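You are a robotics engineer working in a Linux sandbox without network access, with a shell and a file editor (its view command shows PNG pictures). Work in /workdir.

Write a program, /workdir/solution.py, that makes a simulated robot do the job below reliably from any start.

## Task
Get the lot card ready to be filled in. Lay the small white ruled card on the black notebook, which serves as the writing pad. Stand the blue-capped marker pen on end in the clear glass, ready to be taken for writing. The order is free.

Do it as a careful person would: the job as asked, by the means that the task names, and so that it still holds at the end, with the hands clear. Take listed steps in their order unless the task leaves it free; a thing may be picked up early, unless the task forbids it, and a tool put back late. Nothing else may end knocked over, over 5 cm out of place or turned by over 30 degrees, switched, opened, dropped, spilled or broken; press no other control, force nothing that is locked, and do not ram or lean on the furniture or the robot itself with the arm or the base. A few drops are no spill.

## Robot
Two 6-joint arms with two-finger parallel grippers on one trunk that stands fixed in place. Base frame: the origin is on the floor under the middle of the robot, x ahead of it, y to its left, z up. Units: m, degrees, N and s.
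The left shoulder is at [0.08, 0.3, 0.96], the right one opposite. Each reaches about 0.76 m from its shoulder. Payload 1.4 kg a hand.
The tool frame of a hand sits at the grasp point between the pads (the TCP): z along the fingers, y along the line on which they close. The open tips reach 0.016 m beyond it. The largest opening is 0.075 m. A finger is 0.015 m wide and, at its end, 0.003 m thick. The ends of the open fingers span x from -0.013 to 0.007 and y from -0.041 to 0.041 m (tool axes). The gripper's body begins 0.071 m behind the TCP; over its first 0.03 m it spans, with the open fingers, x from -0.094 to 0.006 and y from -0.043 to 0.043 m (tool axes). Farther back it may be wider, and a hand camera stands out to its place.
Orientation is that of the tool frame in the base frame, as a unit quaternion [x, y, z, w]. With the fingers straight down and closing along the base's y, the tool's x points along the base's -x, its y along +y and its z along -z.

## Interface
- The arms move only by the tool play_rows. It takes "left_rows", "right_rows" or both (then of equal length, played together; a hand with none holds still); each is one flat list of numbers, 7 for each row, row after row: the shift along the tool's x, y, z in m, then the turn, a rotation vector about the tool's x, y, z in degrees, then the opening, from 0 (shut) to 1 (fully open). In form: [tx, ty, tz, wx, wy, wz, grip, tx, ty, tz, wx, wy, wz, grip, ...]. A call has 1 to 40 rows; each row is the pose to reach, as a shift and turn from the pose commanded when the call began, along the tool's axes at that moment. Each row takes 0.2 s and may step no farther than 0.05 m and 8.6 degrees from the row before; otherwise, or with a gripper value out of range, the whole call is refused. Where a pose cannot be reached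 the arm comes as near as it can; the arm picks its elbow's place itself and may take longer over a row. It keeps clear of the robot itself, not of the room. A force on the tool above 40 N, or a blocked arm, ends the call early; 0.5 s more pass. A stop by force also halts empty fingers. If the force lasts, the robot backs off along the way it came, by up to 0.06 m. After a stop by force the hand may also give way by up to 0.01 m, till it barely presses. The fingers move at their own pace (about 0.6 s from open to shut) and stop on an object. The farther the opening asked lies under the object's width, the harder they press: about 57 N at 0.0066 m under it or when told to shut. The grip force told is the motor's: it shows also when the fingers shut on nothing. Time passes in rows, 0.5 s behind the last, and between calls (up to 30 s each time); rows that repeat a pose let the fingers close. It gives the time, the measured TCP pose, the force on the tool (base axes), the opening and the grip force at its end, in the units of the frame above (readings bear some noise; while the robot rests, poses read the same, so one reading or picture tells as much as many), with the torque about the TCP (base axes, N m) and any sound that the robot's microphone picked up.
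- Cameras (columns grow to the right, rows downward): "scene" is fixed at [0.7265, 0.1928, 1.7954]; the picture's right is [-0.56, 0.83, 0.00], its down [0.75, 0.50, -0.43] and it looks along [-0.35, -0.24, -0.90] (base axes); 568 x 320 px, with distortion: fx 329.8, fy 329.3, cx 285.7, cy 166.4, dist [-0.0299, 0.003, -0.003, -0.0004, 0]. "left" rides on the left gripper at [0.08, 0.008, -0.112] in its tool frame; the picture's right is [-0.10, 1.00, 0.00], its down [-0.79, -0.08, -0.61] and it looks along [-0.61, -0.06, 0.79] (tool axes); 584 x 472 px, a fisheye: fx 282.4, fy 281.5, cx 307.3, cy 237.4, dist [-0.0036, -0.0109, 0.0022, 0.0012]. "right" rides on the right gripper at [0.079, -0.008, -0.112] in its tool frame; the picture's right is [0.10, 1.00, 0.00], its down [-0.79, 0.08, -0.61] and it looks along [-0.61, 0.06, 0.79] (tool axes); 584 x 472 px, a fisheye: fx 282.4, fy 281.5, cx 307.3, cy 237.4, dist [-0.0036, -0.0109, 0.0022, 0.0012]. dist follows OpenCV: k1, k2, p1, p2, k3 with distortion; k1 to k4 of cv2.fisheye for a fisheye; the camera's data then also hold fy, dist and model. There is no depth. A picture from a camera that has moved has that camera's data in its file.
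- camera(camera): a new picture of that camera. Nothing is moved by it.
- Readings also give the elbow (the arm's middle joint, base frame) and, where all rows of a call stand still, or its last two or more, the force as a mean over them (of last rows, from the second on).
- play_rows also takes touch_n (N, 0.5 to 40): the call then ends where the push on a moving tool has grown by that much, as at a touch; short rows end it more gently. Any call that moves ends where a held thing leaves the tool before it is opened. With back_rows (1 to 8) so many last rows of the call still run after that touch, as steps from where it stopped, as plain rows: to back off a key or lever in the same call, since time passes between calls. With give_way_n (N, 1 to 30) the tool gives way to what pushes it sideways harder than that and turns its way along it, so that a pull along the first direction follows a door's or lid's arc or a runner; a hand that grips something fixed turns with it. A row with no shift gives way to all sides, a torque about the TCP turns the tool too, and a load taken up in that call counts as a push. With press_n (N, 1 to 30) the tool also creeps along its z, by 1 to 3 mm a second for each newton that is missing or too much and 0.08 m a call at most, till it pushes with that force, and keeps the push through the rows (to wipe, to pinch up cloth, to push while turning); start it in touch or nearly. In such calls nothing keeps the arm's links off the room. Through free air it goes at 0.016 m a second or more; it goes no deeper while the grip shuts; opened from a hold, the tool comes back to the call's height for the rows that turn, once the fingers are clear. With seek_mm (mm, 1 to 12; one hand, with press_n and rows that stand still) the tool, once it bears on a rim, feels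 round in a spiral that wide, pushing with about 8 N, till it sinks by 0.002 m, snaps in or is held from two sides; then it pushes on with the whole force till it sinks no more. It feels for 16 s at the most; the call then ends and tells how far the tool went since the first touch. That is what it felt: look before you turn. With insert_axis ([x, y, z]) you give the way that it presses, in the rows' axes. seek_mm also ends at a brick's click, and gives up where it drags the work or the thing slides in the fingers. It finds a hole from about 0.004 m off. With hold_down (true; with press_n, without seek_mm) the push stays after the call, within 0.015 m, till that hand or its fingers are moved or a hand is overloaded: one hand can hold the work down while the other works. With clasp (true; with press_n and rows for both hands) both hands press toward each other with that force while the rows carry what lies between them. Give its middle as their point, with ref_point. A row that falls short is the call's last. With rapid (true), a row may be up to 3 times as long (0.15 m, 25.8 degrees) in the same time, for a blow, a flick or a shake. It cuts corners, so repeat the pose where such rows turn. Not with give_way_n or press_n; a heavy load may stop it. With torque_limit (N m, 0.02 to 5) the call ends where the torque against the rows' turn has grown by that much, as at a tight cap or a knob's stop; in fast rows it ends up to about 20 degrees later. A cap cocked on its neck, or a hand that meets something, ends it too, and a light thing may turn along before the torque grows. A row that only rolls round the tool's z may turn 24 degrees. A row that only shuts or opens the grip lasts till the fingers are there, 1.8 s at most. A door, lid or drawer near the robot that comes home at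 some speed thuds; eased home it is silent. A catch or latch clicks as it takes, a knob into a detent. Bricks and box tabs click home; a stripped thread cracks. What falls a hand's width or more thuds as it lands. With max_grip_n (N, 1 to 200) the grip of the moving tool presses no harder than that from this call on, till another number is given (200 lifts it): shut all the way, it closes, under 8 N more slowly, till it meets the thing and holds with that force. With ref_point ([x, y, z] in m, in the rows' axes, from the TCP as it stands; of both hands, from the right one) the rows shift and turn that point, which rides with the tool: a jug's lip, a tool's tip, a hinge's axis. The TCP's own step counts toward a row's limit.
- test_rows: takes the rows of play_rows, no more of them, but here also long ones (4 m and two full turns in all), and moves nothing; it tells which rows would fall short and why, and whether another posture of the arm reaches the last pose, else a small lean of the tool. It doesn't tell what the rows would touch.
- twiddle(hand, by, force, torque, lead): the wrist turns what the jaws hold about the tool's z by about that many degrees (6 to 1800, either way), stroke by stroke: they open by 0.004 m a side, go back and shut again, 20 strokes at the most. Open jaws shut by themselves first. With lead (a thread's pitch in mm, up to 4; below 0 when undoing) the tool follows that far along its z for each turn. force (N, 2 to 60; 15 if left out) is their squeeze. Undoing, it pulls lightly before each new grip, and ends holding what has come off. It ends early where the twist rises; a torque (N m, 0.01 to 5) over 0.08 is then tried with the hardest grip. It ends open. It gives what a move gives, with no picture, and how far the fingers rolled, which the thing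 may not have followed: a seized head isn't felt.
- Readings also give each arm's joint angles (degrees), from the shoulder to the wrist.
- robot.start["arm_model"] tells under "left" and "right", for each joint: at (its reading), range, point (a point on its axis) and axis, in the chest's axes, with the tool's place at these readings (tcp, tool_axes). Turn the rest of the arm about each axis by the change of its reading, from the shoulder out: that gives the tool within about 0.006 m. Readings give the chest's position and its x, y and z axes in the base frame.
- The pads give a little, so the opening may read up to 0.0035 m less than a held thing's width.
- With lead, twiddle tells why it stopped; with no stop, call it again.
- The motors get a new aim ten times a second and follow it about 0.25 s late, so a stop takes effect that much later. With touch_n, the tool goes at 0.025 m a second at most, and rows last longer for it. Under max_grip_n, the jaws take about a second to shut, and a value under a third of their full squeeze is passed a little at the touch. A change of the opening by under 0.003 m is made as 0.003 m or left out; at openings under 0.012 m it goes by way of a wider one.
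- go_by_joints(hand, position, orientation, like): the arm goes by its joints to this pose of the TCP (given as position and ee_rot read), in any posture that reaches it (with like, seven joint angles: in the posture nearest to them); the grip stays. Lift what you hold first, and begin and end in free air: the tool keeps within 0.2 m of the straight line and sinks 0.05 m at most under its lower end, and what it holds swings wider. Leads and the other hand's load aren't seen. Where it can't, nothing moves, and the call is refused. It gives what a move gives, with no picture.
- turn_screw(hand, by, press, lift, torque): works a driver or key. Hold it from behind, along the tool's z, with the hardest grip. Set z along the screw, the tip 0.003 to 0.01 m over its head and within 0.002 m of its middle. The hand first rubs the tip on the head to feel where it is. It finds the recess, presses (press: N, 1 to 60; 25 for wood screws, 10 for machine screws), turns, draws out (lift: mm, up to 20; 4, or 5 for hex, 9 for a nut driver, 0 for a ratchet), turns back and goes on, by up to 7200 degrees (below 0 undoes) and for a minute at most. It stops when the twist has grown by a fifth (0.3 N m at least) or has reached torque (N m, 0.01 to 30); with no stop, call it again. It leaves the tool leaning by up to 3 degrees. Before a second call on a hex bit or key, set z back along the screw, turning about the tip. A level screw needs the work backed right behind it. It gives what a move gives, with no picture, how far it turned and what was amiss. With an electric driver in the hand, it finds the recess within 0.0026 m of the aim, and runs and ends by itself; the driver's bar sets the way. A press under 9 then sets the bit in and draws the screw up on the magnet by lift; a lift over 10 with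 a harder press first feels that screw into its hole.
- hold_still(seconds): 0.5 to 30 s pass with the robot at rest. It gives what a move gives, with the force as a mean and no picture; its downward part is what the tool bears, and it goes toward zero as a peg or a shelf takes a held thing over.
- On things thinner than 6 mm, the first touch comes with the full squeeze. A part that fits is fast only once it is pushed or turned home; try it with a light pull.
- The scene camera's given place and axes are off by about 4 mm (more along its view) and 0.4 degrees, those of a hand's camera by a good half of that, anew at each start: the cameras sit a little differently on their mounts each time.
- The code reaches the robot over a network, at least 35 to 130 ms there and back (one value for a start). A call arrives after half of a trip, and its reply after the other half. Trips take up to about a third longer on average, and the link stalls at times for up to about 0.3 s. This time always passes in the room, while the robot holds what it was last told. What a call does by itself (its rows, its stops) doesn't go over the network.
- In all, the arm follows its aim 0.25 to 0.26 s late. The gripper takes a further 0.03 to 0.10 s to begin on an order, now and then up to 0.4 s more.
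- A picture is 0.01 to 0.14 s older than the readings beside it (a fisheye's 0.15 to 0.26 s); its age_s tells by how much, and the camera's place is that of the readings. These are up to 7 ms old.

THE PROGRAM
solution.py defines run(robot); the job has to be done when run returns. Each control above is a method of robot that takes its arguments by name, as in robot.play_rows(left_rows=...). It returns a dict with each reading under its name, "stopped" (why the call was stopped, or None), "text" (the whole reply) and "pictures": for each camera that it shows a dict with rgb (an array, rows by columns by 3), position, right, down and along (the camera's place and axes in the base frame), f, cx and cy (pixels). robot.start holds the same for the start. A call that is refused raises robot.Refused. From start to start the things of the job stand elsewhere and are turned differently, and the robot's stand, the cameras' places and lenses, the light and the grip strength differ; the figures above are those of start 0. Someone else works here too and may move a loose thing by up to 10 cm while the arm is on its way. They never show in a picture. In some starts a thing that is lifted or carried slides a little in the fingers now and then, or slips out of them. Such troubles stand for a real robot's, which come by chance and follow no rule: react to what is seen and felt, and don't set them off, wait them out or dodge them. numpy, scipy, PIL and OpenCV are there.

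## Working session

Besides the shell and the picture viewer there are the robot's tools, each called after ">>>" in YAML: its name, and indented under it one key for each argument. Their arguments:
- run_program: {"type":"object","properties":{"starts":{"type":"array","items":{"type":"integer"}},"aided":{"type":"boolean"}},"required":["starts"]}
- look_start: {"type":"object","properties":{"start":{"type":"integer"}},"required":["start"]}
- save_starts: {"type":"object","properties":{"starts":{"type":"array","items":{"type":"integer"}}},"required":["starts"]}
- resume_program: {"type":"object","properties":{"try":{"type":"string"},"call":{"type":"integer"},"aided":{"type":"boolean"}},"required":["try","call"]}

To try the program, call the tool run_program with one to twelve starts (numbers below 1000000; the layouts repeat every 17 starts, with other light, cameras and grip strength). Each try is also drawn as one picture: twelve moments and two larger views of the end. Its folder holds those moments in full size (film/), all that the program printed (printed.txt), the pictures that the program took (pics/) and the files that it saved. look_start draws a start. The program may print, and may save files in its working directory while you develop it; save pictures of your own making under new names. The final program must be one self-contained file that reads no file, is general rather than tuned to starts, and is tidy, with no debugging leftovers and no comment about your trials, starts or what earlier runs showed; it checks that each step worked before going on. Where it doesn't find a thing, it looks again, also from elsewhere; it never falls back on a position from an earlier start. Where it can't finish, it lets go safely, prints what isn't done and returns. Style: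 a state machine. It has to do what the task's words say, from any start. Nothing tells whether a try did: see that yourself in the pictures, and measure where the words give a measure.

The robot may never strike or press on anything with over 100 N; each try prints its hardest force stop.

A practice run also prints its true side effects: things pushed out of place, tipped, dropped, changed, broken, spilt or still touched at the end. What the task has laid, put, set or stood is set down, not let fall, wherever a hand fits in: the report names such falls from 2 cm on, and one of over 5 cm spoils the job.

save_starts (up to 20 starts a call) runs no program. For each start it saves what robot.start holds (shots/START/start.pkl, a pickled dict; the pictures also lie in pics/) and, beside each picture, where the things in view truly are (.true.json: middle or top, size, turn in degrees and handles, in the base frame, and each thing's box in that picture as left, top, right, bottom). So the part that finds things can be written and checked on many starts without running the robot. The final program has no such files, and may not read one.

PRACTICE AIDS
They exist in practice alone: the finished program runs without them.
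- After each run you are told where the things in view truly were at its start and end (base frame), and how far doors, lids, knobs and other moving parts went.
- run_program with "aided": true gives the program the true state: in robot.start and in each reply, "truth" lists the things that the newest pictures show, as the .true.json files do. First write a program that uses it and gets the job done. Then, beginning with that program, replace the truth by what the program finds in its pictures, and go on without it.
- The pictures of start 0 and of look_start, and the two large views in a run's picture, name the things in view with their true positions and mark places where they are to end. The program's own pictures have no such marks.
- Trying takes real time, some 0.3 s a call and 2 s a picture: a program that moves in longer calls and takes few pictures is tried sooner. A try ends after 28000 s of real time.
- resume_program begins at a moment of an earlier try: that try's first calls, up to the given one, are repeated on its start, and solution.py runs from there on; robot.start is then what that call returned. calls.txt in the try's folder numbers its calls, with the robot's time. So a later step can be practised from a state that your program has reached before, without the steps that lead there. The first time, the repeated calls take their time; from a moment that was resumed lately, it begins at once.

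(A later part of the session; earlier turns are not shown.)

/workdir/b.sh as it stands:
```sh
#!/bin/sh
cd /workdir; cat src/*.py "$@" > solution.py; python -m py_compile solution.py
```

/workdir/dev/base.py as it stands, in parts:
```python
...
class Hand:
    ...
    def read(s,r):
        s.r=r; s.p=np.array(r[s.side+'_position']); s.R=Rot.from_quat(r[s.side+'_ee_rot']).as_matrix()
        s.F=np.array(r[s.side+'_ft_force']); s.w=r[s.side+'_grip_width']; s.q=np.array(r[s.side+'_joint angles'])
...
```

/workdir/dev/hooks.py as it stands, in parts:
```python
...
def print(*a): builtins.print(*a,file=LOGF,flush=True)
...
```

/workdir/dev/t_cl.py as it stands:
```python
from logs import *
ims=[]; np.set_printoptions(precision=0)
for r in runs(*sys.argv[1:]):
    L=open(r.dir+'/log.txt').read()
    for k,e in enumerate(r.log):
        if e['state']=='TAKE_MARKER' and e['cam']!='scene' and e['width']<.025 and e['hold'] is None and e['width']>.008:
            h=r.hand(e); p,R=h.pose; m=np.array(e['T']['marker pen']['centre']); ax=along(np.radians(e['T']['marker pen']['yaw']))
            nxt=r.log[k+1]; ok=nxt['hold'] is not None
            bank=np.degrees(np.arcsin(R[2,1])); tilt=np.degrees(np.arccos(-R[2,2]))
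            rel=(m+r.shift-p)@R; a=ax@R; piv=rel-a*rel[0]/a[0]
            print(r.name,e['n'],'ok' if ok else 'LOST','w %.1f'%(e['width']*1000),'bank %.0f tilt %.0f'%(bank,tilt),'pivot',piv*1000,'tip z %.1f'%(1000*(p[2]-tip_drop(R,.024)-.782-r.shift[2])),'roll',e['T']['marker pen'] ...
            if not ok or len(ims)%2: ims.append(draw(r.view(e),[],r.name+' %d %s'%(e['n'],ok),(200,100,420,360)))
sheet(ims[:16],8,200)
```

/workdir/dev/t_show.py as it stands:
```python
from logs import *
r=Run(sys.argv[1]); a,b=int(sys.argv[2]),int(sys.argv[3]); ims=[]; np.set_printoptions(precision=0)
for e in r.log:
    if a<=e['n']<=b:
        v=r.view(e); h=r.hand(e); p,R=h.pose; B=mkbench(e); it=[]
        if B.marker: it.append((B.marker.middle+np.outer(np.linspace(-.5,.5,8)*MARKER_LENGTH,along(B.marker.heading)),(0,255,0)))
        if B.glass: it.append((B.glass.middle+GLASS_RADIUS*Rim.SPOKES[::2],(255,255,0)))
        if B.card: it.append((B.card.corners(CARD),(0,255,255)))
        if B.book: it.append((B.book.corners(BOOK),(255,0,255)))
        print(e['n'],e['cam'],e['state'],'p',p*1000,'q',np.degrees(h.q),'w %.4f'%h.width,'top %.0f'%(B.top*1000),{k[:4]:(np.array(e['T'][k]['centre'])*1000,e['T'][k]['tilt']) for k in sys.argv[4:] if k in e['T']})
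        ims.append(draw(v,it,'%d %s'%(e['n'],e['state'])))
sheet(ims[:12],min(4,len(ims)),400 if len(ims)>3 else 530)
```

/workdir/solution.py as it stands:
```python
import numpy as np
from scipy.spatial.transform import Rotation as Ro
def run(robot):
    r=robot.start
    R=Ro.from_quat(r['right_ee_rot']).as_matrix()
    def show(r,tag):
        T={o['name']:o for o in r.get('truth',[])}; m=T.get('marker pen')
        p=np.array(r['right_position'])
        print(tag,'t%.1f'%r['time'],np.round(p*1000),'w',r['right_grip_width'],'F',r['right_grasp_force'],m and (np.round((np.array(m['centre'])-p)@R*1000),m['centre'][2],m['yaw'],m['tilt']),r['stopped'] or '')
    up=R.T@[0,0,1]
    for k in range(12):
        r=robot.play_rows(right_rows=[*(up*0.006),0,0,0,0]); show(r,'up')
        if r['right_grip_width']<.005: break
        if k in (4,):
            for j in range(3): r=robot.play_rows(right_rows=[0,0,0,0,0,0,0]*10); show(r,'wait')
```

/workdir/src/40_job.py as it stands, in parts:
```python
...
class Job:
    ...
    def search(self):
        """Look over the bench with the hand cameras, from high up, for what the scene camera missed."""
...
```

View /workdir/v/a.png

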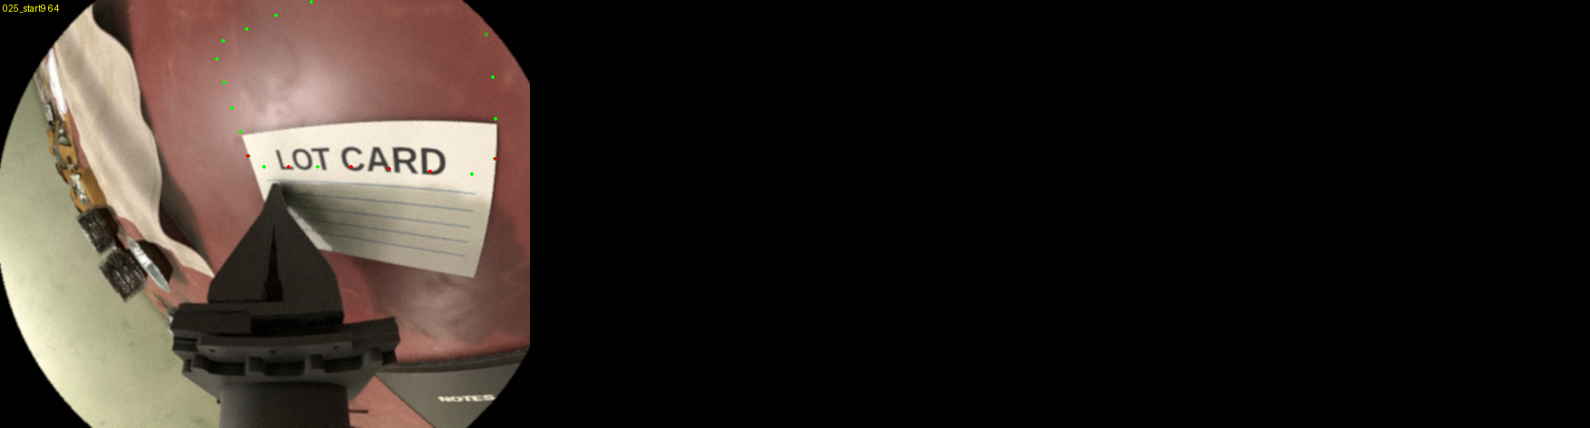

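```bash
cd /workdir; ./b.sh dev/hooks.py; cat > dev/rep.py <<'EOF'
import sys,glob,re,ast,numpy as np
for d in sorted(sum((glob.glob('/workdir/runs/'+p) for p in sys.argv[1:]),[])):
    try: L=open(d+'/log.txt').read()
    except: continue
    m=re.search(r'^END (.*)',L,re.M)
    if not m: print(d,'NO END'); continue
    T=ast.literal_eval(m.group(1)); c,b,k,g=(np.array(T[n][0]) for n in ('lot card','notebook','marker pen','tumbler'))
    ok=abs(c[2]-.796)<.002 and np.linalg.norm((c-b)[:2])<.03 and k[2]>.845 and np.linalg.norm((k-g)[:2])<.035
    low=re.findall(r'lowered (\w+) reached (\S+) marker-glass \[(.*?)\]',L)
    print(d.split('/')[-1],'OK' if ok else 'FAIL','card',((c-b)[:2]*1000).round(),'low',[(a[0],r,int(np.hypot(*map(float,o.split()[:2])))) for a,r,o in low],'slides',L.count('\nSLIDE_CARD t'),'moved',[x[:3] for x in re.findall(r'\[moved (\w+)[^\]]*\] \[(?=[^\]]*\d\d\.)',L)])
EOF
```

```text
(no output)
```

>>> run_program:
  starts: [37,38,39,40,41,42,43,44,45,46,47,48]
  aided: true

```text
start 37: the program ran to its end; ended at 187 s after 107 calls; force stops 0; side effects: none; picture: runs/028_start37/film.png
truly, at the start (base frame, m): lot card middle [0.588, 0.018, 0.783], turned 21.0 degrees; notebook middle [0.57, 0.29, 0.788], turned 174.0 degrees; marker pen middle [0.635, -0.192, 0.791], turned -78.0 degrees; tumbler middle [0.559, -0.382, 0.828], turned -100.0 degrees; paper offcut middle [0.763, 0.318, 0.787], turned -89.0 degrees; paper offcut middle [0.752, 0.373, 0.785], turned -90.0 degrees; paper offcut middle [0.773, 0.38, 0.787], turned -90.0 degrees; long paper trimming middle [0.786, 0.36, 0.792], its own corners [[0.718, 0.416, 0.79], [0.75, 0.37, 0.796], [0.86, 0.31, 0.785], [0.729, 0.425, 0.789]], 100% lying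 open; paper offcut middle [0.77, 0.416, 0.809], turned -99.0 degrees; paper offcut middle [0.796, 0.295, 0.785], turned -86.0 degrees; paper offcut middle [0.801, 0.337, 0.787], turned -90.0 degrees; paper offcut middle [0.784, 0.374, 0.789], turned -89.0 degrees; paper offcut middle [0.766, 0.429, 0.784], turned -90.0 degrees; large carrier bag middle [0.575, -0.657, 0.782], its own corners [[0.455, -0.5, 0.782], [0.455, -0.82, 0.782], [0.695, -0.82, 0.782], [0.695, -0.5, 0.784]], 100% lying open
truly, at the end (base frame, m): lot card middle [0.573, 0.291, 0.796], turned 62.0 degrees; notebook middle [0.57, 0.29, 0.788], turned 174.0 degrees; marker pen middle [0.558, -0.38, 0.861], turned -58.0 degrees; tumbler middle [0.559, -0.382, 0.828], turned -100.0 degrees; kitchen scale tare button middle [0.494, 0.785, 0.801], slid to -0.0 (shut 0.0, open 0.002); large carrier bag middle [0.575, -0.657, 0.782], its own corners [[0.455, -0.5, 0.782], [0.455, -0.82, 0.782], [0.695, -0.82, 0.782], [0.695, -0.5, 0.784]], 100% lying open; kitchen scale middle [0.58, 0.84, 0.791], turned -90.0 degrees
truly, parts that move: kitchen scale tare button slides from 0 (shut) to 2 (open) mm: -0 at the start, -0 to -0 on the way, -0 at the end
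1x TAKE_MARKER: the fingers missed the marker

start 38: the program ran to its end; ended at 170 s after 95 calls; force stops 0; side effects: none; picture: runs/028_start38/film.png
truly, at the start (base frame, m): lot card middle [0.573, 0.104, 0.783], turned 77.0 degrees; notebook middle [0.539, 0.405, 0.788], turned -171.0 degrees; marker pen middle [0.584, -0.124, 0.791], turned -97.0 degrees; tumbler middle [0.515, -0.385, 0.828], turned -62.0 degrees; paper offcut middle [0.763, 0.318, 0.787], turned -89.0 degrees; paper offcut middle [0.752, 0.373, 0.785], turned -90.0 degrees; paper offcut middle [0.773, 0.38, 0.787], turned -90.0 degrees; long paper trimming middle [0.786, 0.36, 0.792], its own corners [[0.718, 0.416, 0.79], [0.75, 0.37, 0.796], [0.86, 0.31, 0.785], [0.729, 0.425, 0.789]], 100% lying open; paper offcut middle [0.796, 0.295, 0.785], turned -86.0 degrees; paper offcut middle [0.77, 0.416, 0.809], turned -99.0 degrees; paper offcut middle [0.801, 0.337, 0.787], turned -90.0 degrees; paper offcut middle [0.784, 0.374, 0.789], turned -89.0 degrees; paper offcut middle [0.766, 0.429, 0.784], turned -90.0 degrees; large carrier bag middle [0.575, -0.657, 0.782], its own corners [[0.455, -0.5, 0.782], [0.455, -0.82, 0.782], [0.695, -0.82, 0.782], [0.695, -0.5, 0.784]], 100% lying open
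truly, at the end (base frame, m): lot card middle [0.548, 0.406, 0.796], turned 101.0 degrees; notebook middle [0.539, 0.405, 0.788], turned -171.0 degrees; marker pen middle [0.514, -0.385, 0.861], turned 58.0 degrees; tumbler middle [0.515, -0.385, 0.828], turned -62.0 degrees; large carrier bag middle [0.575, -0.657, 0.782], its own corners [[0.455, -0.5, 0.782], [0.455, -0.82, 0.782], [0.695, -0.82, 0.782], [0.695, -0.5, 0.784]], 100% lying open
truly, parts that move: kitchen scale tare button slides from 0 (shut) to 2 (open) mm: -0 at the start, -0 to -0 on the way, -0 at the end

start 39: the program ran to its end; ended at 375 s after 227 calls; force stops 0; side effects: none; picture: runs/028_start39/film.png
truly, at the start (base frame, m): lot card middle [0.611, -0.053, 0.783], turned 146.0 degrees; notebook middle [0.548, 0.281, 0.788], turned -23.0 degrees; marker pen middle [0.527, -0.145, 0.791], turned -175.0 degrees; tumbler middle [0.631, -0.337, 0.828], turned -127.0 degrees; paper offcut middle [0.752, 0.273, 0.785], turned -90.0 degrees; paper offcut middle [0.763, 0.218, 0.787], turned -89.0 degrees; paper offcut middle [0.773, 0.28, 0.787], turned -90.0 degrees; paper offcut middle [0.77, 0.316, 0.809], turned -99.0 degrees; paper offcut middle [0.766, 0.329, 0.784], turned -90.0 degrees; long paper trimming middle [0.786, 0.26, 0.792], its own corners [[0.718, 0.316, 0.79], [0.75, 0.27, 0.796], [0.86, 0.21, 0.785], [0.729, 0.325, 0.789]], 100% lying open; kitchen scale tare button middle [0.494, 0.685, 0.801], slid to -0.0 (shut 0.0, open 0.002); paper offcut middle [0.784, 0.274, 0.789], turned -89.0 degrees; paper offcut middle [0.801, 0.237, 0.787], turned -90.0 degrees; paper offcut middle [0.796, 0.195, 0.785], turned -86.0 degrees
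truly, at the end (base frame, m): lot card middle [0.58, 0.363, 0.796], turned 136.0 degrees; notebook middle [0.574, 0.371, 0.788], turned -23.0 degrees; marker pen middle [0.627, -0.316, 0.858], turned 104.0 degrees; tumbler middle [0.631, -0.337, 0.828], turned -127.0 degrees; large carrier bag middle [0.575, -0.757, 0.782], its own corners [[0.455, -0.6, 0.782], [0.455, -0.92, 0.782], [0.695, -0.92, 0.782], [0.695, -0.6, 0.784]], 100% lying open
truly, parts that move: kitchen scale tare button slides from 0 (shut) to 2 (open) mm: -0 at the start, -0 to -0 on the way, -0 at the end
2x LAY_CARD: the card could not be brought onto the notebook; 1x Not done: the card does not lie on the notebook.

start 40: the program ran to its end; ended at 165 s after 93 calls; force stops 0; side effects: none; picture: runs/028_start40/film.png
truly, at the start (base frame, m): lot card middle [0.535, 0.047, 0.783], turned -179.0 degrees; notebook middle [0.566, 0.231, 0.788], turned 28.0 degrees; marker pen middle [0.501, -0.11, 0.791], turned 159.0 degrees; tumbler middle [0.602, -0.264, 0.828], turned 170.0 degrees; paper offcut middle [0.763, 0.318, 0.787], turned -89.0 degrees; paper offcut middle [0.752, 0.373, 0.785], turned -90.0 degrees; paper offcut middle [0.773, 0.38, 0.787], turned -90.0 degrees; long paper trimming middle [0.786, 0.36, 0.792], its own corners [[0.718, 0.416, 0.79], [0.75, 0.37, 0.796], [0.86, 0.31, 0.785], [0.729, 0.425, 0.789]], 100% lying open; paper offcut middle [0.796, 0.295, 0.785], turned -86.0 degrees; paper offcut middle [0.77, 0.416, 0.809], turned -99.0 degrees; paper offcut middle [0.801, 0.337, 0.787], turned -90.0 degrees; paper offcut middle [0.784, 0.374, 0.789], turned -89.0 degrees; paper offcut middle [0.766, 0.429, 0.784], turned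 -90.0 degrees; large carrier bag middle [0.575, -0.657, 0.782], its own corners [[0.455, -0.5, 0.782], [0.455, -0.82, 0.782], [0.695, -0.82, 0.782], [0.695, -0.5, 0.784]], 100% lying open
truly, at the end (base frame, m): lot card middle [0.569, 0.228, 0.796], turned 156.0 degrees; notebook middle [0.566, 0.231, 0.788], turned 28.0 degrees; marker pen middle [0.595, -0.284, 0.859], turned -109.0 degrees; tumbler middle [0.602, -0.264, 0.828], turned 170.0 degrees; kitchen scale tare button middle [0.494, 0.785, 0.801], slid to -0.0 (shut 0.0, open 0.002); large carrier bag middle [0.575, -0.657, 0.782], its own corners [[0.455, -0.5, 0.782], [0.455, -0.82, 0.782], [0.695, -0.82, 0.782], [0.695, -0.5, 0.784]], 100% lying open; kitchen scale middle [0.58, 0.84, 0.791], turned -90.0 degrees
truly, parts that move: kitchen scale tare button slides from 0 (shut) to 2 (open) mm: -0 at the start, -0 to -0 on the way, -0 at the end

start 41: the program ran to its end; ended at 170 s after 93 calls; force stops 0; side effects: none; picture: runs/028_start41/film.png
truly, at the start (base frame, m): lot card middle [0.53, 0.071, 0.783], turned 95.0 degrees; notebook middle [0.531, 0.262, 0.788], turned -60.0 degrees; marker pen middle [0.563, -0.082, 0.791], turned -32.0 degrees; tumbler middle [0.567, -0.326, 0.828], turned -134.0 degrees; paper offcut middle [0.763, 0.318, 0.787], turned -89.0 degrees; paper offcut middle [0.752, 0.373, 0.785], turned -90.0 degrees; paper offcut middle [0.773, 0.38, 0.787], turned -90.0 degrees; long paper trimming middle [0.786, 0.36, 0.792], its own corners [[0.718, 0.416, 0.79], [0.75, 0.37, 0.796], [0.86, 0.31, 0.785], [0.729, 0.425, 0.789]], 100% lying open; paper offcut middle [0.796, 0.295, 0.785], turned -86.0 degrees; paper offcut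 middle [0.77, 0.416, 0.809], turned -99.0 degrees; paper offcut middle [0.801, 0.337, 0.787], turned -90.0 degrees; paper offcut middle [0.784, 0.374, 0.789], turned -89.0 degrees; paper offcut middle [0.766, 0.429, 0.784], turned -90.0 degrees; large carrier bag middle [0.575, -0.657, 0.782], its own corners [[0.455, -0.5, 0.782], [0.455, -0.82, 0.782], [0.695, -0.82, 0.782], [0.695, -0.5, 0.784]], 100% lying open
truly, at the end (base frame, m): lot card middle [0.542, 0.259, 0.796], turned 67.0 degrees; notebook middle [0.531, 0.262, 0.788], turned -60.0 degrees; marker pen middle [0.563, -0.327, 0.861], turned -79.0 degrees; tumbler middle [0.567, -0.326, 0.828], turned -134.0 degrees; large carrier bag middle [0.575, -0.657, 0.782], its own corners [[0.455, -0.5, 0.782], [0.455, -0.82, 0.782], [0.695, -0.82, 0.782], [0.695, -0.5, 0.784]], 100% lying open
truly, parts that move: kitchen scale tare button slides from 0 (shut) to 2 (open) mm: -0 at the start, -0 to -0 on the way, -0 at the end

start 42: the program ran to its end; ended at 168 s after 94 calls; force stops 0; side effects: none; picture: runs/028_start42/film.png
truly, at the start (base frame, m): lot card middle [0.614, 0.027, 0.783], turned -72.0 degrees; notebook middle [0.594, 0.245, 0.788], turned 27.0 degrees; marker pen middle [0.594, -0.129, 0.791], turned 50.0 degrees; tumbler middle [0.542, -0.272, 0.828], turned -140.0 degrees; paper offcut middle [0.802, 0.373, 0.785], turned -90.0 degrees; paper offcut middle [0.813, 0.318, 0.787], turned -89.0 degrees; large carrier bag middle [0.625, -0.657, 0.782], its own corners [[0.505, -0.5, 0.782], [0.505, -0.82, 0.782], [0.745, -0.82, 0.782], [0.745, -0.5, 0.784]], 100% lying open; paper offcut middle [0.823, 0.38, 0.787], turned -90.0 degrees
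truly, at the end (base frame, m): lot card middle [0.603, 0.244, 0.796], turned -56.0 degrees; notebook middle [0.594, 0.245, 0.788], turned 27.0 degrees; marker pen middle [0.545, -0.292, 0.859], turned 102.0 degrees; tumbler middle [0.542, -0.272, 0.828], turned -140.0 degrees; large carrier bag middle [0.625, -0.657, 0.782], its own corners [[0.505, -0.5, 0.782], [0.505, -0.82, 0.782], [0.745, -0.82, 0.782], [0.745, -0.5, 0.784]], 100% lying open
truly, parts that move: kitchen scale tare button slides from 0 (shut) to 2 (open) mm: -0 at the start, -0 to -0 on the way, -0 at the end

start 43: the program ran to its end; ended at 185 s after 102 calls; force stops 0; side effects: none; picture: runs/028_start43/film.png
truly, at the start (base frame, m): lot card middle [0.622, 0.055, 0.783], turned 170.0 degrees; notebook middle [0.54, 0.295, 0.788], turned -156.0 degrees; marker pen middle [0.574, -0.126, 0.791], turned 125.0 degrees; tumbler middle [0.49, -0.295, 0.828], turned -132.0 degrees; paper offcut middle [0.763, 0.318, 0.787], turned -89.0 degrees; paper offcut middle [0.752, 0.373, 0.785], turned -90.0 degrees; paper offcut middle [0.773, 0.38, 0.787], turned -90.0 degrees; long paper trimming middle [0.786, 0.36, 0.792], its own corners [[0.718, 0.416, 0.79], [0.75, 0.37, 0.796], [0.86, 0.31, 0.785], [0.729, 0.425, 0.789]], 100% lying open; paper offcut middle [0.796, 0.295, 0.785], turned -86.0 degrees; paper offcut middle [0.77, 0.416, 0.809], turned -99.0 degrees; paper offcut middle [0.801, 0.337, 0.787], turned -90.0 degrees; paper offcut middle [0.784, 0.374, 0.789], turned -89.0 degrees; paper offcut middle [0.766, 0.429, 0.784], turned -90.0 degrees; large carrier bag middle [0.575, -0.657, 0.782], its own corners [[0.455, -0.5, 0.782], [0.455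, -0.82, 0.782], [0.695, -0.82, 0.782], [0.695, -0.5, 0.784]], 100% lying open
truly, at the end (base frame, m): lot card middle [0.544, 0.292, 0.796], turned 148.0 degrees; notebook middle [0.54, 0.295, 0.788], turned -156.0 degrees; marker pen middle [0.491, -0.301, 0.861], turned 64.0 degrees; tumbler middle [0.49, -0.295, 0.828], turned -132.0 degrees; large carrier bag middle [0.575, -0.657, 0.782], its own corners [[0.455, -0.5, 0.782], [0.455, -0.82, 0.782], [0.695, -0.82, 0.782], [0.695, -0.5, 0.784]], 100% lying open
truly, parts that move: kitchen scale tare button slides from 0 (shut) to 2 (open) mm: -0 at the start, -0 to -0 on the way, -0 at the end
1x    >> 66.8 stopped in row 8 (right hand): the held thing left the tool; 1x TAKE_MARKER: right hand: stopped in row 8 (right hand): the held thing

start 44: the program ran to its end; ended at 246 s after 134 calls; force stops 0; side effects: none; picture: runs/028_start44/film.png
truly, at the start (base frame, m): lot card middle [0.622, 0.073, 0.783], turned 179.0 degrees; notebook middle [0.52, 0.27, 0.788], turned -1.0 degrees; marker pen middle [0.486, -0.104, 0.791], turned 148.0 degrees; tumbler middle [0.623, -0.33, 0.828], turned -153.0 degrees; paper offcut middle [0.763, 0.318, 0.787], turned -89.0 degrees; paper offcut middle [0.752, 0.373, 0.785], turned -90.0 degrees; paper offcut middle [0.773, 0.38, 0.787], turned -90.0 degrees; long paper trimming middle [0.786, 0.36, 0.792], its own corners [[0.718, 0.416, 0.79], [0.75, 0.37, 0.796], [0.86, 0.31, 0.785], [0.729, 0.425, 0.789]], 100% lying open; paper offcut middle [0.796, 0.295, 0.785], turned -86.0 degrees; paper offcut middle [0.77, 0.416, 0.809], turned -99.0 degrees; paper offcut middle [0.801, 0.337, 0.787], turned -90.0 degrees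; paper offcut middle [0.784, 0.374, 0.789], turned -89.0 degrees; paper offcut middle [0.766, 0.429, 0.784], turned -90.0 degrees; large carrier bag middle [0.575, -0.657, 0.782], its own corners [[0.455, -0.5, 0.782], [0.455, -0.82, 0.782], [0.695, -0.82, 0.782], [0.695, -0.5, 0.784]], 100% lying open
truly, at the end (base frame, m): lot card middle [0.524, 0.269, 0.796], turned -125.0 degrees; notebook middle [0.52, 0.27, 0.788], turned -1.0 degrees; marker pen middle [0.621, -0.331, 0.861], turned 8.0 degrees; tumbler middle [0.623, -0.33, 0.828], turned -153.0 degrees; large carrier bag middle [0.575, -0.657, 0.782], its own corners [[0.455, -0.5, 0.782], [0.455, -0.82, 0.782], [0.695, -0.82, 0.782], [0.695, -0.5, 0.784]], 100% lying open; kitchen scale middle [0.58, 0.84, 0.791], turned -90.0 degrees
truly, parts that move: kitchen scale tare button slides from 0 (shut) to 2 (open) mm: -0 at the start, -0 to -0 on the way, -0 at the end
1x    >> 69.2 stopped in row 11 (right hand): the held thing left the too; 1x TAKE_MARKER: right hand: stopped in row 11 (right hand): the held thin; 1x    >> 96.8 stopped in row 5 (right hand): the held thing left the tool; 1x STAND_MARKER: right hand: stopped in row 5 (right hand): the held thin; 1x SLIDE_CARD: the fingertip is not on the card

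start 45: the program ran to its end; ended at 159 s after 91 calls; force stops 0; side effects: none; picture: runs/028_start45/film.png
truly, at the start (base frame, m): lot card middle [0.595, 0.131, 0.783], turned -137.0 degrees; notebook middle [0.534, 0.393, 0.788], turned 104.0 degrees; marker pen middle [0.579, 0.001, 0.791], turned -15.0 degrees; tumbler middle [0.504, -0.316, 0.828], turned 48.0 degrees; paper offcut middle [0.763, 0.318, 0.787], turned -89.0 degrees; paper offcut middle [0.752, 0.373, 0.785], turned -90.0 degrees; paper offcut middle [0.773, 0.38, 0.787], turned -90.0 degrees; long paper trimming middle [0.786, 0.36, 0.792], its own corners [[0.718, 0.416, 0.79], [0.75, 0.37, 0.796], [0.86, 0.31, 0.785], [0.729, 0.425, 0.789]], 100% lying open; paper offcut middle [0.796, 0.295, 0.785], turned -86.0 degrees; paper offcut middle [0.77, 0.416, 0.809], turned -99.0 degrees; paper offcut middle [0.801, 0.337, 0.787], turned -90.0 degrees; paper offcut middle [0.784, 0.374, 0.789], turned -89.0 degrees; paper offcut middle [0.766, 0.429, 0.784], turned -90.0 degrees; large carrier bag middle [0.575, -0.657, 0.782], its own corners [[0.455, -0.5, 0.782], [0.455, -0.82, 0.782], [0.695, -0.82, 0.782], [0.695, -0.5, 0.784]], 100% lying open
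truly, at the end (base frame, m): lot card middle [0.544, 0.402, 0.796], turned -154.0 degrees; notebook middle [0.534, 0.393, 0.788], turned 104.0 degrees; marker pen middle [0.505, -0.314, 0.861], turned -13.0 degrees; tumbler middle [0.504, -0.316, 0.828], turned 48.0 degrees; large carrier bag middle [0.575, -0.657, 0.782], its own corners [[0.455, -0.5, 0.782], [0.455, -0.82, 0.782], [0.695, -0.82, 0.782], [0.695, -0.5, 0.784]], 100% lying open
truly, parts that move: kitchen scale tare button slides from 0 (shut) to 2 (open) mm: -0 at the start, -0 to -0 on the way, -0 at the end

start 46: the program ran to its end; ended at 265 s after 152 calls; force stops 0; side effects: none; picture: runs/028_start46/film.png
truly, at the start (base frame, m): lot card middle [0.624, -0.043, 0.783], turned -52.0 degrees; notebook middle [0.634, 0.215, 0.788], turned 104.0 degrees; marker pen middle [0.639, -0.217, 0.791], turned -167.0 degrees; tumbler middle [0.687, -0.338, 0.828], turned -14.0 degrees; paper offcut middle [0.802, 0.323, 0.785], turned -90.0 degrees; paper offcut middle [0.813, 0.268, 0.787], turned -89.0 degrees; paper offcut middle [0.823, 0.33, 0.787], turned -90.0 degrees; paper offcut middle [0.82, 0.366, 0.809], turned -99.0 degrees; paper offcut middle [0.816, 0.379, 0.784], turned -90.0 degrees; long paper trimming middle [0.836, 0.31, 0.792], its own corners [[0.768, 0.366, 0.79], [0.8, 0.32, 0.796], [0.91, 0.26, 0.785], [0.779, 0.375, 0.789]], 100% lying open
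truly, at the end (base frame, m): lot card middle [0.633, 0.215, 0.796], turned -20.0 degrees; notebook middle [0.633, 0.214, 0.788], turned 104.0 degrees; marker pen middle [0.678, -0.329, 0.854], turned 159.0 degrees; tumbler middle [0.687, -0.338, 0.828], turned -14.0 degrees; kitchen scale tare button middle [0.544, 0.735, 0.801], slid to -0.0 (shut 0.0, open 0.002); large carrier bag middle [0.625, -0.707, 0.782], its own corners [[0.505, -0.55, 0.782], [0.505, -0.87, 0.782], [0.745, -0.87, 0.782], [0.745, -0.55, 0.784]], 100% lying open; kitchen scale middle [0.63, 0.79, 0.791], turned -90.0 degrees
truly, parts that move: kitchen scale tare button slides from 0 (shut) to 2 (open) mm: -0 at the start, -0 to -0 on the way, -0 at the end
1x TAKE_MARKER: the fingers missed the marker; 1x SLIDE_CARD: the fingertip is not on the card

start 47: the program ran to its end; ended at 182 s after 99 calls; force stops 0; side effects: none; picture: runs/028_start47/film.png
truly, at the start (base frame, m): lot card middle [0.534, 0.05, 0.783], turned -37.0 degrees; notebook middle [0.522, 0.384, 0.788], turned -87.0 degrees; marker pen middle [0.509, -0.053, 0.791], turned -18.0 degrees; tumbler middle [0.586, -0.307, 0.828], turned -11.0 degrees; paper offcut middle [0.763, 0.318, 0.787], turned -89.0 degrees; paper offcut middle [0.752, 0.373, 0.785], turned -90.0 degrees; paper offcut middle [0.773, 0.38, 0.787], turned -90.0 degrees; long paper trimming middle [0.786, 0.36, 0.792], its own corners [[0.718, 0.416, 0.79], [0.75, 0.37, 0.796], [0.86, 0.31, 0.785], [0.729, 0.425, 0.789]], 100% lying open; large carrier bag middle [0.575, -0.657, 0.782], its own corners [[0.455, -0.5, 0.782], [0.455, -0.82, 0.782], [0.695, -0.82, 0.782], [0.695, -0.5, 0.784]], 100% lying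 open; paper offcut middle [0.77, 0.416, 0.809], turned -99.0 degrees; paper offcut middle [0.796, 0.295, 0.785], turned -86.0 degrees; paper offcut middle [0.801, 0.337, 0.787], turned -90.0 degrees; paper offcut middle [0.784, 0.374, 0.789], turned -89.0 degrees; paper offcut middle [0.766, 0.429, 0.784], turned -90.0 degrees
truly, at the end (base frame, m): lot card middle [0.528, 0.388, 0.796], turned -12.0 degrees; notebook middle [0.521, 0.383, 0.788], turned -87.0 degrees; marker pen middle [0.581, -0.318, 0.854], turned 63.0 degrees; tumbler middle [0.586, -0.307, 0.828], turned -12.0 degrees; large carrier bag middle [0.575, -0.657, 0.782], its own corners [[0.455, -0.5, 0.782], [0.455, -0.82, 0.782], [0.695, -0.82, 0.782], [0.695, -0.5, 0.784]], 100% lying open; kitchen scale middle [0.58, 0.84, 0.791], turned -90.0 degrees
truly, parts that move: kitchen scale tare button slides from 0 (shut) to 2 (open) mm: -0 at the start, -0 to -0 on the way, -0 at the end

start 48: the program ran to its end; ended at 317 s after 174 calls; force stops 0; side effects: lot card on the floor; lot card was dropped, not set down; lot card was let fall 78 cm into its place; picture: runs/028_start48/film.png
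truly, at the start (base frame, m): lot card middle [0.595, 0.105, 0.783], turned -132.0 degrees; notebook middle [0.612, 0.33, 0.788], turned 161.0 degrees; marker pen middle [0.542, -0.132, 0.791], turned 93.0 degrees; tumbler middle [0.623, -0.21, 0.828], turned 126.0 degrees; paper offcut middle [0.813, 0.318, 0.787], turned -89.0 degrees; paper offcut middle [0.802, 0.373, 0.785], turned -90.0 degrees; large carrier bag middle [0.625, -0.657, 0.782], its own corners [[0.505, -0.5, 0.782], [0.505, -0.82, 0.782], [0.745, -0.82, 0.782], [0.745, -0.5, 0.784]], 100% lying open; paper offcut middle [0.823, 0.38, 0.787], turned -90.0 degrees
truly, at the end (base frame, m): lot card middle [0.529, 0.049, 0.001], turned -49.0 degrees; notebook middle [0.611, 0.33, 0.788], turned 161.0 degrees; marker pen middle [0.628, -0.162, 0.861], turned 26.0 degrees; tumbler middle [0.635, -0.159, 0.828], turned 124.0 degrees; kitchen scale tare button middle [0.544, 0.785, 0.801], slid to -0.0 (shut 0.0, open 0.002); large carrier bag middle [0.625, -0.657, 0.782], its own corners [[0.505, -0.5, 0.782], [0.505, -0.82, 0.782], [0.745, -0.82, 0.782], [0.745, -0.5, 0.784]], 100% lying open
truly, parts that move: kitchen scale tare button slides from 0 (shut) to 2 (open) mm: -0 at the start, -0 to -0 on the way, -0 at the end
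2x TAKE_MARKER: right hand: stopped in row 7 (right hand): the held thing; 1x    >> 66.2 stopped in row 7 (right hand): the held thing left the tool; 1x    >> 93.3 stopped in row 9 (right hand): the held thing left the tool; 1x TAKE_MARKER: right hand: stopped in row 9 (right hand): the held thing; 1x    >> 121.3 stopped in row 7 (right hand): the held thing left the too; 1x TAKE_MARKER: the marker has swung down in the fingers; 1x    >> 268.2 heard: thud
```

```bash
cd /workdir; python dev/rep.py '028*'
```

```text
028_start37 OK card [3. 1.] low [('T', '-6', 2)] slides 2 moved ['mar', 'lot', 'lot']
028_start38 OK card [9. 1.] low [('T', '-3', 4)] slides 2 moved ['lot', 'lot']
028_start39 OK card [ 6. -8.] low [('T', '7', 15)] slides 4 moved ['mar', 'not', 'lot', 'lot', 'lot', 'lot', 'lot', 'lot']
028_start40 OK card [ 3. -3.] low [('T', '-5', 7)] slides 1 moved ['mar', 'mar', 'lot', 'lot']
028_start41 OK card [11. -3.] low [('T', '-2', 3)] slides 2 moved ['lot', 'lot']
028_start42 OK card [ 9. -1.] low [('T', '3', 11)] slides 1 moved ['mar', 'lot', 'lot']
028_start43 OK card [ 4. -3.] low [('T', '-10', 8)] slides 1 moved ['lot', 'lot']
028_start44 OK card [ 4. -1.] low [('T', '-12', 2)] slides 2 moved ['lot', 'lot']
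028_start45 OK card [10.  9.] low [('T', '-5', 2)] slides 1 moved ['mar', 'mar', 'lot', 'lot']
028_start46 OK card [0. 1.] low [('T', '-16', 5)] slides 3 moved ['mar', 'mar', 'lot']
028_start47 OK card [7. 5.] low [('F', '108', 14), ('T', '6', 13)] slides 1 moved ['mar', 'lot', 'lot']
028_start48 FAIL card [ -82. -281.] low [('T', '-5', 7)] slides 2 moved ['tum', 'mar', 'lot']
```

```bash
cd /workdir; grep -n "" runs/028_start48/log.txt | sed -n '28,90p' | cut -c1-150 | grep -v "standing\|glass stays"; cd dev; python t_cl.py '028*' | cut -c1-130
```

```text
29:TAKE_MARKER t=107 call 56 c[9 6] b[7 6] m[8 5] g[3 4]
30:    [held marker pen t=121.3] [49.6  1.6 49.5] tilt 36
31:   >> 121.3 stopped in row 7 (right hand): the held thing left the tool; the commanded pose is now the measured one
32:TAKE_MARKER: right hand: stopped in row 7 (right hand): the held thing left the tool; the commanded pose is now the measured one
33:RECOVER t=121 call 65 c[9 6] b[7 6] m- g[3 4]
34:    [held marker pen t=124.3] [ 54.    8.4 101.7] tilt 36
35:SURVEY t=124 call 67 c[9 6] b[7 6] m- g[3 4]
36:INSPECT_GLASS t=130 call 69 c[9 6] b[7 5] m[8 4] g[6 5]
38:TAKE_MARKER t=134 call 71 c[9 6] b[7 5] m[8 4] g[3 4]
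39:    [held marker pen t=152.9] [35.8  5.4 46. ] tilt 39
40:TAKE_MARKER: the marker has swung down in the fingers
41:RECOVER t=153 call 81 c[9 6] b[7 5] m- g[3 4]
42:    [held marker pen t=158.1] [42.5  3.6 38.4] tilt 36
43:SURVEY t=165 call 86 c[9 6] b[7 5] m- g[3 4]
44:INSPECT_GLASS t=169 call 88 c[9 6] b[8 5] m[8 4] g[6 5]
46:TAKE_MARKER t=174 call 90 c[9 6] b[8 5] m[8 4] g[4 4]
47:    [moved marker pen t=188.4] [-12.  -5.   0.] to [ 542. -149.  790.] 97.0 53 tcp dist 50
48:    [held marker pen t=191.3] [48.  -0.7  1.7] tilt 53
49:    hold mid [51.2  0.   2.8] ang 100 cap moved 3.6
50:STAND_MARKER t=191 call 102 c[9 6] b[8 5] m- g[4 4]
51:    [held marker pen t=198.1] [45.5 -0.8  5.4] tilt 87
52:    hold mid [51.2  0.   2.8] ang 100 cap moved 0.0
55:    lowered True reached -5 marker-glass [-3. -7. 34.] tilt 87 lean 5
56:    [moved marker pen t=210.7] [-4.  3.  0.] to [ 628. -163.  862.] -40.0 90 tcp dist 49
57:INSPECT_GLASS t=213 call 115 c[9 6] b[8 5] m- g[4 4]
59:SURVEY t=222 call 119 c[9 6] b[8 5] m- g[2 2]
60:SLIDE_CARD t=226 call 121 c[9 6] b[7 5] m- g[6 5]
61:    pressed: y 110 depth 106 tip 136 inside 16 c[10  6]  left tilt 23 roll 85
62:    pressed: y 105 depth 76 tip 87 inside 22 c[9 4]  left tilt 24 roll 87
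63:    pressed: y 101 depth 55 tip 56 inside 16 c[8 4]  left tilt 25 roll 89
64:    pressed: y 101 depth 46 tip 43 inside 13 c[9 5]  left tilt 25 roll 90
65:SLIDE_CARD t=242 call 132 c[8 5] b[7 5] m- g[6 5]
66:    pressed: y 101 depth 49 tip 60 inside 33 c[9 6]  left tilt 15 roll 85
67:    pressed: y 97 depth 33 tip 43 inside 32 c[8 4]  left tilt 18 roll 87
68:    pressed: y 98 depth 18 tip 25 inside 30 c[8 4]  left tilt 18 roll 87
69:TAKE_CARD t=253 call 141 c[8 4] b[7 5] m- g[6 5]
70:    [moved lot card t=261.4] [-7. -2.  8.] to [506.  92. 791.] -130.0 27 tcp dist 74
71:    [moved lot card t=262.6] [-4.  1. -2.] to [502.  93. 789.] -127.0 27 tcp dist 68
72:    [moved lot card t=268.2] [  33.  -44. -785.] to [529.  49.   1.] -49.0 180 tcp dist 20
73:   >> 268.2 heard: thud
74:    [held lot card t=276.1] [ -48.3 -795.7  292. ] tilt 180
75:    hold mid [ 0.   0.  48.2] moved 0.0
76:LAY_CARD t=276 call 154 c[-7 49] b[7 5] m- g[6 5]
77:    [held lot card t=278.9] [-226.6 -848.1  220.3] tilt 180
78:    [held lot card t=280.1] [-228.8 -841.4  233.1] tilt 180
79:    [held lot card t=281.3] [-222.5 -848.1  226.7] tilt 180
80:    hold mid [ 0.   0.  48.2] moved 0.0
81:    [held lot card t=283.3] [-226.  -825.9  222. ] tilt 180
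82:SURVEY t=292 call 162 c[-7 49] b[9 5] m- g[6 5]
84:SEARCH t=297 call 164 c- b[7 5] m- g[6 5]
85:Not done: the card does not lie on the notebook.
86:END {'lot card': ([0.529, 0.049, 0.001], -49.0, 180), 'notebook': ([0.611, 0.33, 0.788], 161.0, 0), 'marker pen': ([0.628, -0.162, 0.861], 26.0, 90
028_start37 46 ok w 15.5 bank -10 tilt 23 pivot [0. 3. 9.] tip z -0.5 roll 0 z 0.791 q [ 20.  65.  52.  56. 112. -82.]
028_start38 34 ok w 18.8 bank 0 tilt 36 pivot [0. 1. 8.] tip z 0.3 roll 1 z 0.791 q [  8.  63.  52.  55.  56. -72.]
028_start39 35 ok w 18.9 bank 0 tilt 25 pivot [0. 1. 7.] tip z -1.1 roll 0 z 0.791 q [20. 36. 99. 20. 96. 14.]
028_start40 40 ok w 18.9 bank -1 tilt 30 pivot [0. 1. 6.] tip z -1.6 roll 179 z 0.791 q [ 20.  28. 115.   9. 103.  22.]
028_start41 34 ok w 15.6 bank -0 tilt 25 pivot [ 0. -5.  8.] tip z -0.3 roll 4 z 0.791 q [ 31.  58.  59.  51. 112.  59.]
028_start42 38 ok w 15.5 bank -26 tilt 26 pivot [ 0. -2.  7.] tip z -3.9 roll 36 z 0.792 q [ 18.  64.  52.  51. 112. -34.]
028_start43 34 LOST w 19.2 bank -5 tilt 26 pivot [ 0.  3. 11.] tip z 1.7 roll 1 z 0.791 q [ 36.  64.  56.  55. 116. -89.]
028_start43 48 ok w 19.0 bank 5 tilt 31 pivot [-0.  0.  9.] tip z 0.5 roll 10 z 0.792 q [ 28.  61.  54.  56. 120.  83.]
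028_start44 35 LOST w 18.9 bank 0 tilt 20 pivot [ 0. -3.  5.] tip z -3.1 roll 1 z 0.791 q [ 33.  43.  87.  41. 108.  63.]
028_start44 49 ok w 18.3 bank 1 tilt 35 pivot [ 0. -5.  7.] tip z -0.6 roll 35 z 0.791 q [ 40.  38.  98.  29. 122.  65.]
028_start44 63 ok w 16.8 bank -0 tilt 20 pivot [ 0. -4.  1.] tip z -7.8 roll 72 z 0.79 q [ 28.  31. 109.  23. 102.  36.]
028_start45 39 ok w 18.9 bank 10 tilt 11 pivot [0. 3. 6.] tip z -4.4 roll 36 z 0.79 q [ 9. 64. 51. 59. 80. 64.]
028_start46 58 ok w 18.9 bank -0 tilt 35 pivot [0. 1. 1.] tip z -5.8 roll 22 z 0.791 q [15. 49. 82. 13. 96.  9.]
028_start47 35 ok w 15.4 bank -0 tilt 31 pivot [ 0. -2.  9.] tip z 0.8 roll 1 z 0.791 q [ 38.  44.  86.  31. 115.  51.]
028_start48 34 LOST w 18.5 bank -10 tilt 10 pivot [ 0. -2.  9.] tip z 0.9 roll 26 z 0.792 q [ 30.  63.  50.  58.  95. -63.]
028_start48 49 LOST w 18.9 bank -10 tilt 10 pivot [ 0. -3. 11.] tip z 1.3 roll 17 z 0.791 q [ 31.  61.  54.  56.  95. -64.]
028_start48 64 LOST w 19.2 bank -10 tilt 12 pivot [ 0. -2. 10.] tip z 0.6 roll 2 z 0.791 q [ 29.  56.  63.  50.  89. -68.]
028_start48 79 ok w 15.7 bank 5 tilt 26 pivot [-0.  5.  8.] tip z -1.5 roll 34 z 0.791 q [ 1. 60. 64. 55. 64. 81.]
028_start48 100 ok w 16.8 bank -4 tilt 10 pivot [ 0. -2. 10.] tip z 0.3 roll 53 z 0.79 q [ 25.  62.  50.  61.  82. -74.]
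```

```bash
cd /workdir/dev; python t_show.py 028_start48 138 156 'lot card' | cut -c1-170; sed -n 141,154p ../runs/028_start48/calls.txt | tr '\n' ';'
```

```text
139 left SLIDE_CARD p [523. 122. 800.] q [16. 43. 91. 28. 89. 87.] w 0.0000 top 784 {'lot ': (array([513.,  94., 783.]), 0)}
143 left TAKE_CARD p [501. 112. 900.] q [24. 39. 69. 52. 90. -0.] w 0.0000 top 784 {'lot ': (array([513.,  94., 783.]), 0)}
154 scene TAKE_CARD p [525. 102. 851.] q [ 41.  45. 109. -31. 142. -62.] w 0.0000 top 784 {'lot ': (array([529.,  49.,   1.]), 180)}
141 252.9 s play_rows;142 256.9 s play_rows;143 257.0 s camera;144 261.4 s play_rows;145 262.6 s play_rows;146 263.8 s play_rows;147 265.0 s play_rows;148 266.2 s play_rows;149 268.2 s play_rows;150 269.4 s play_rows;151 272.1 s play_rows;152 273.5 s play_rows;153 276.1 s play_rows;154 276.2 s camera;
```

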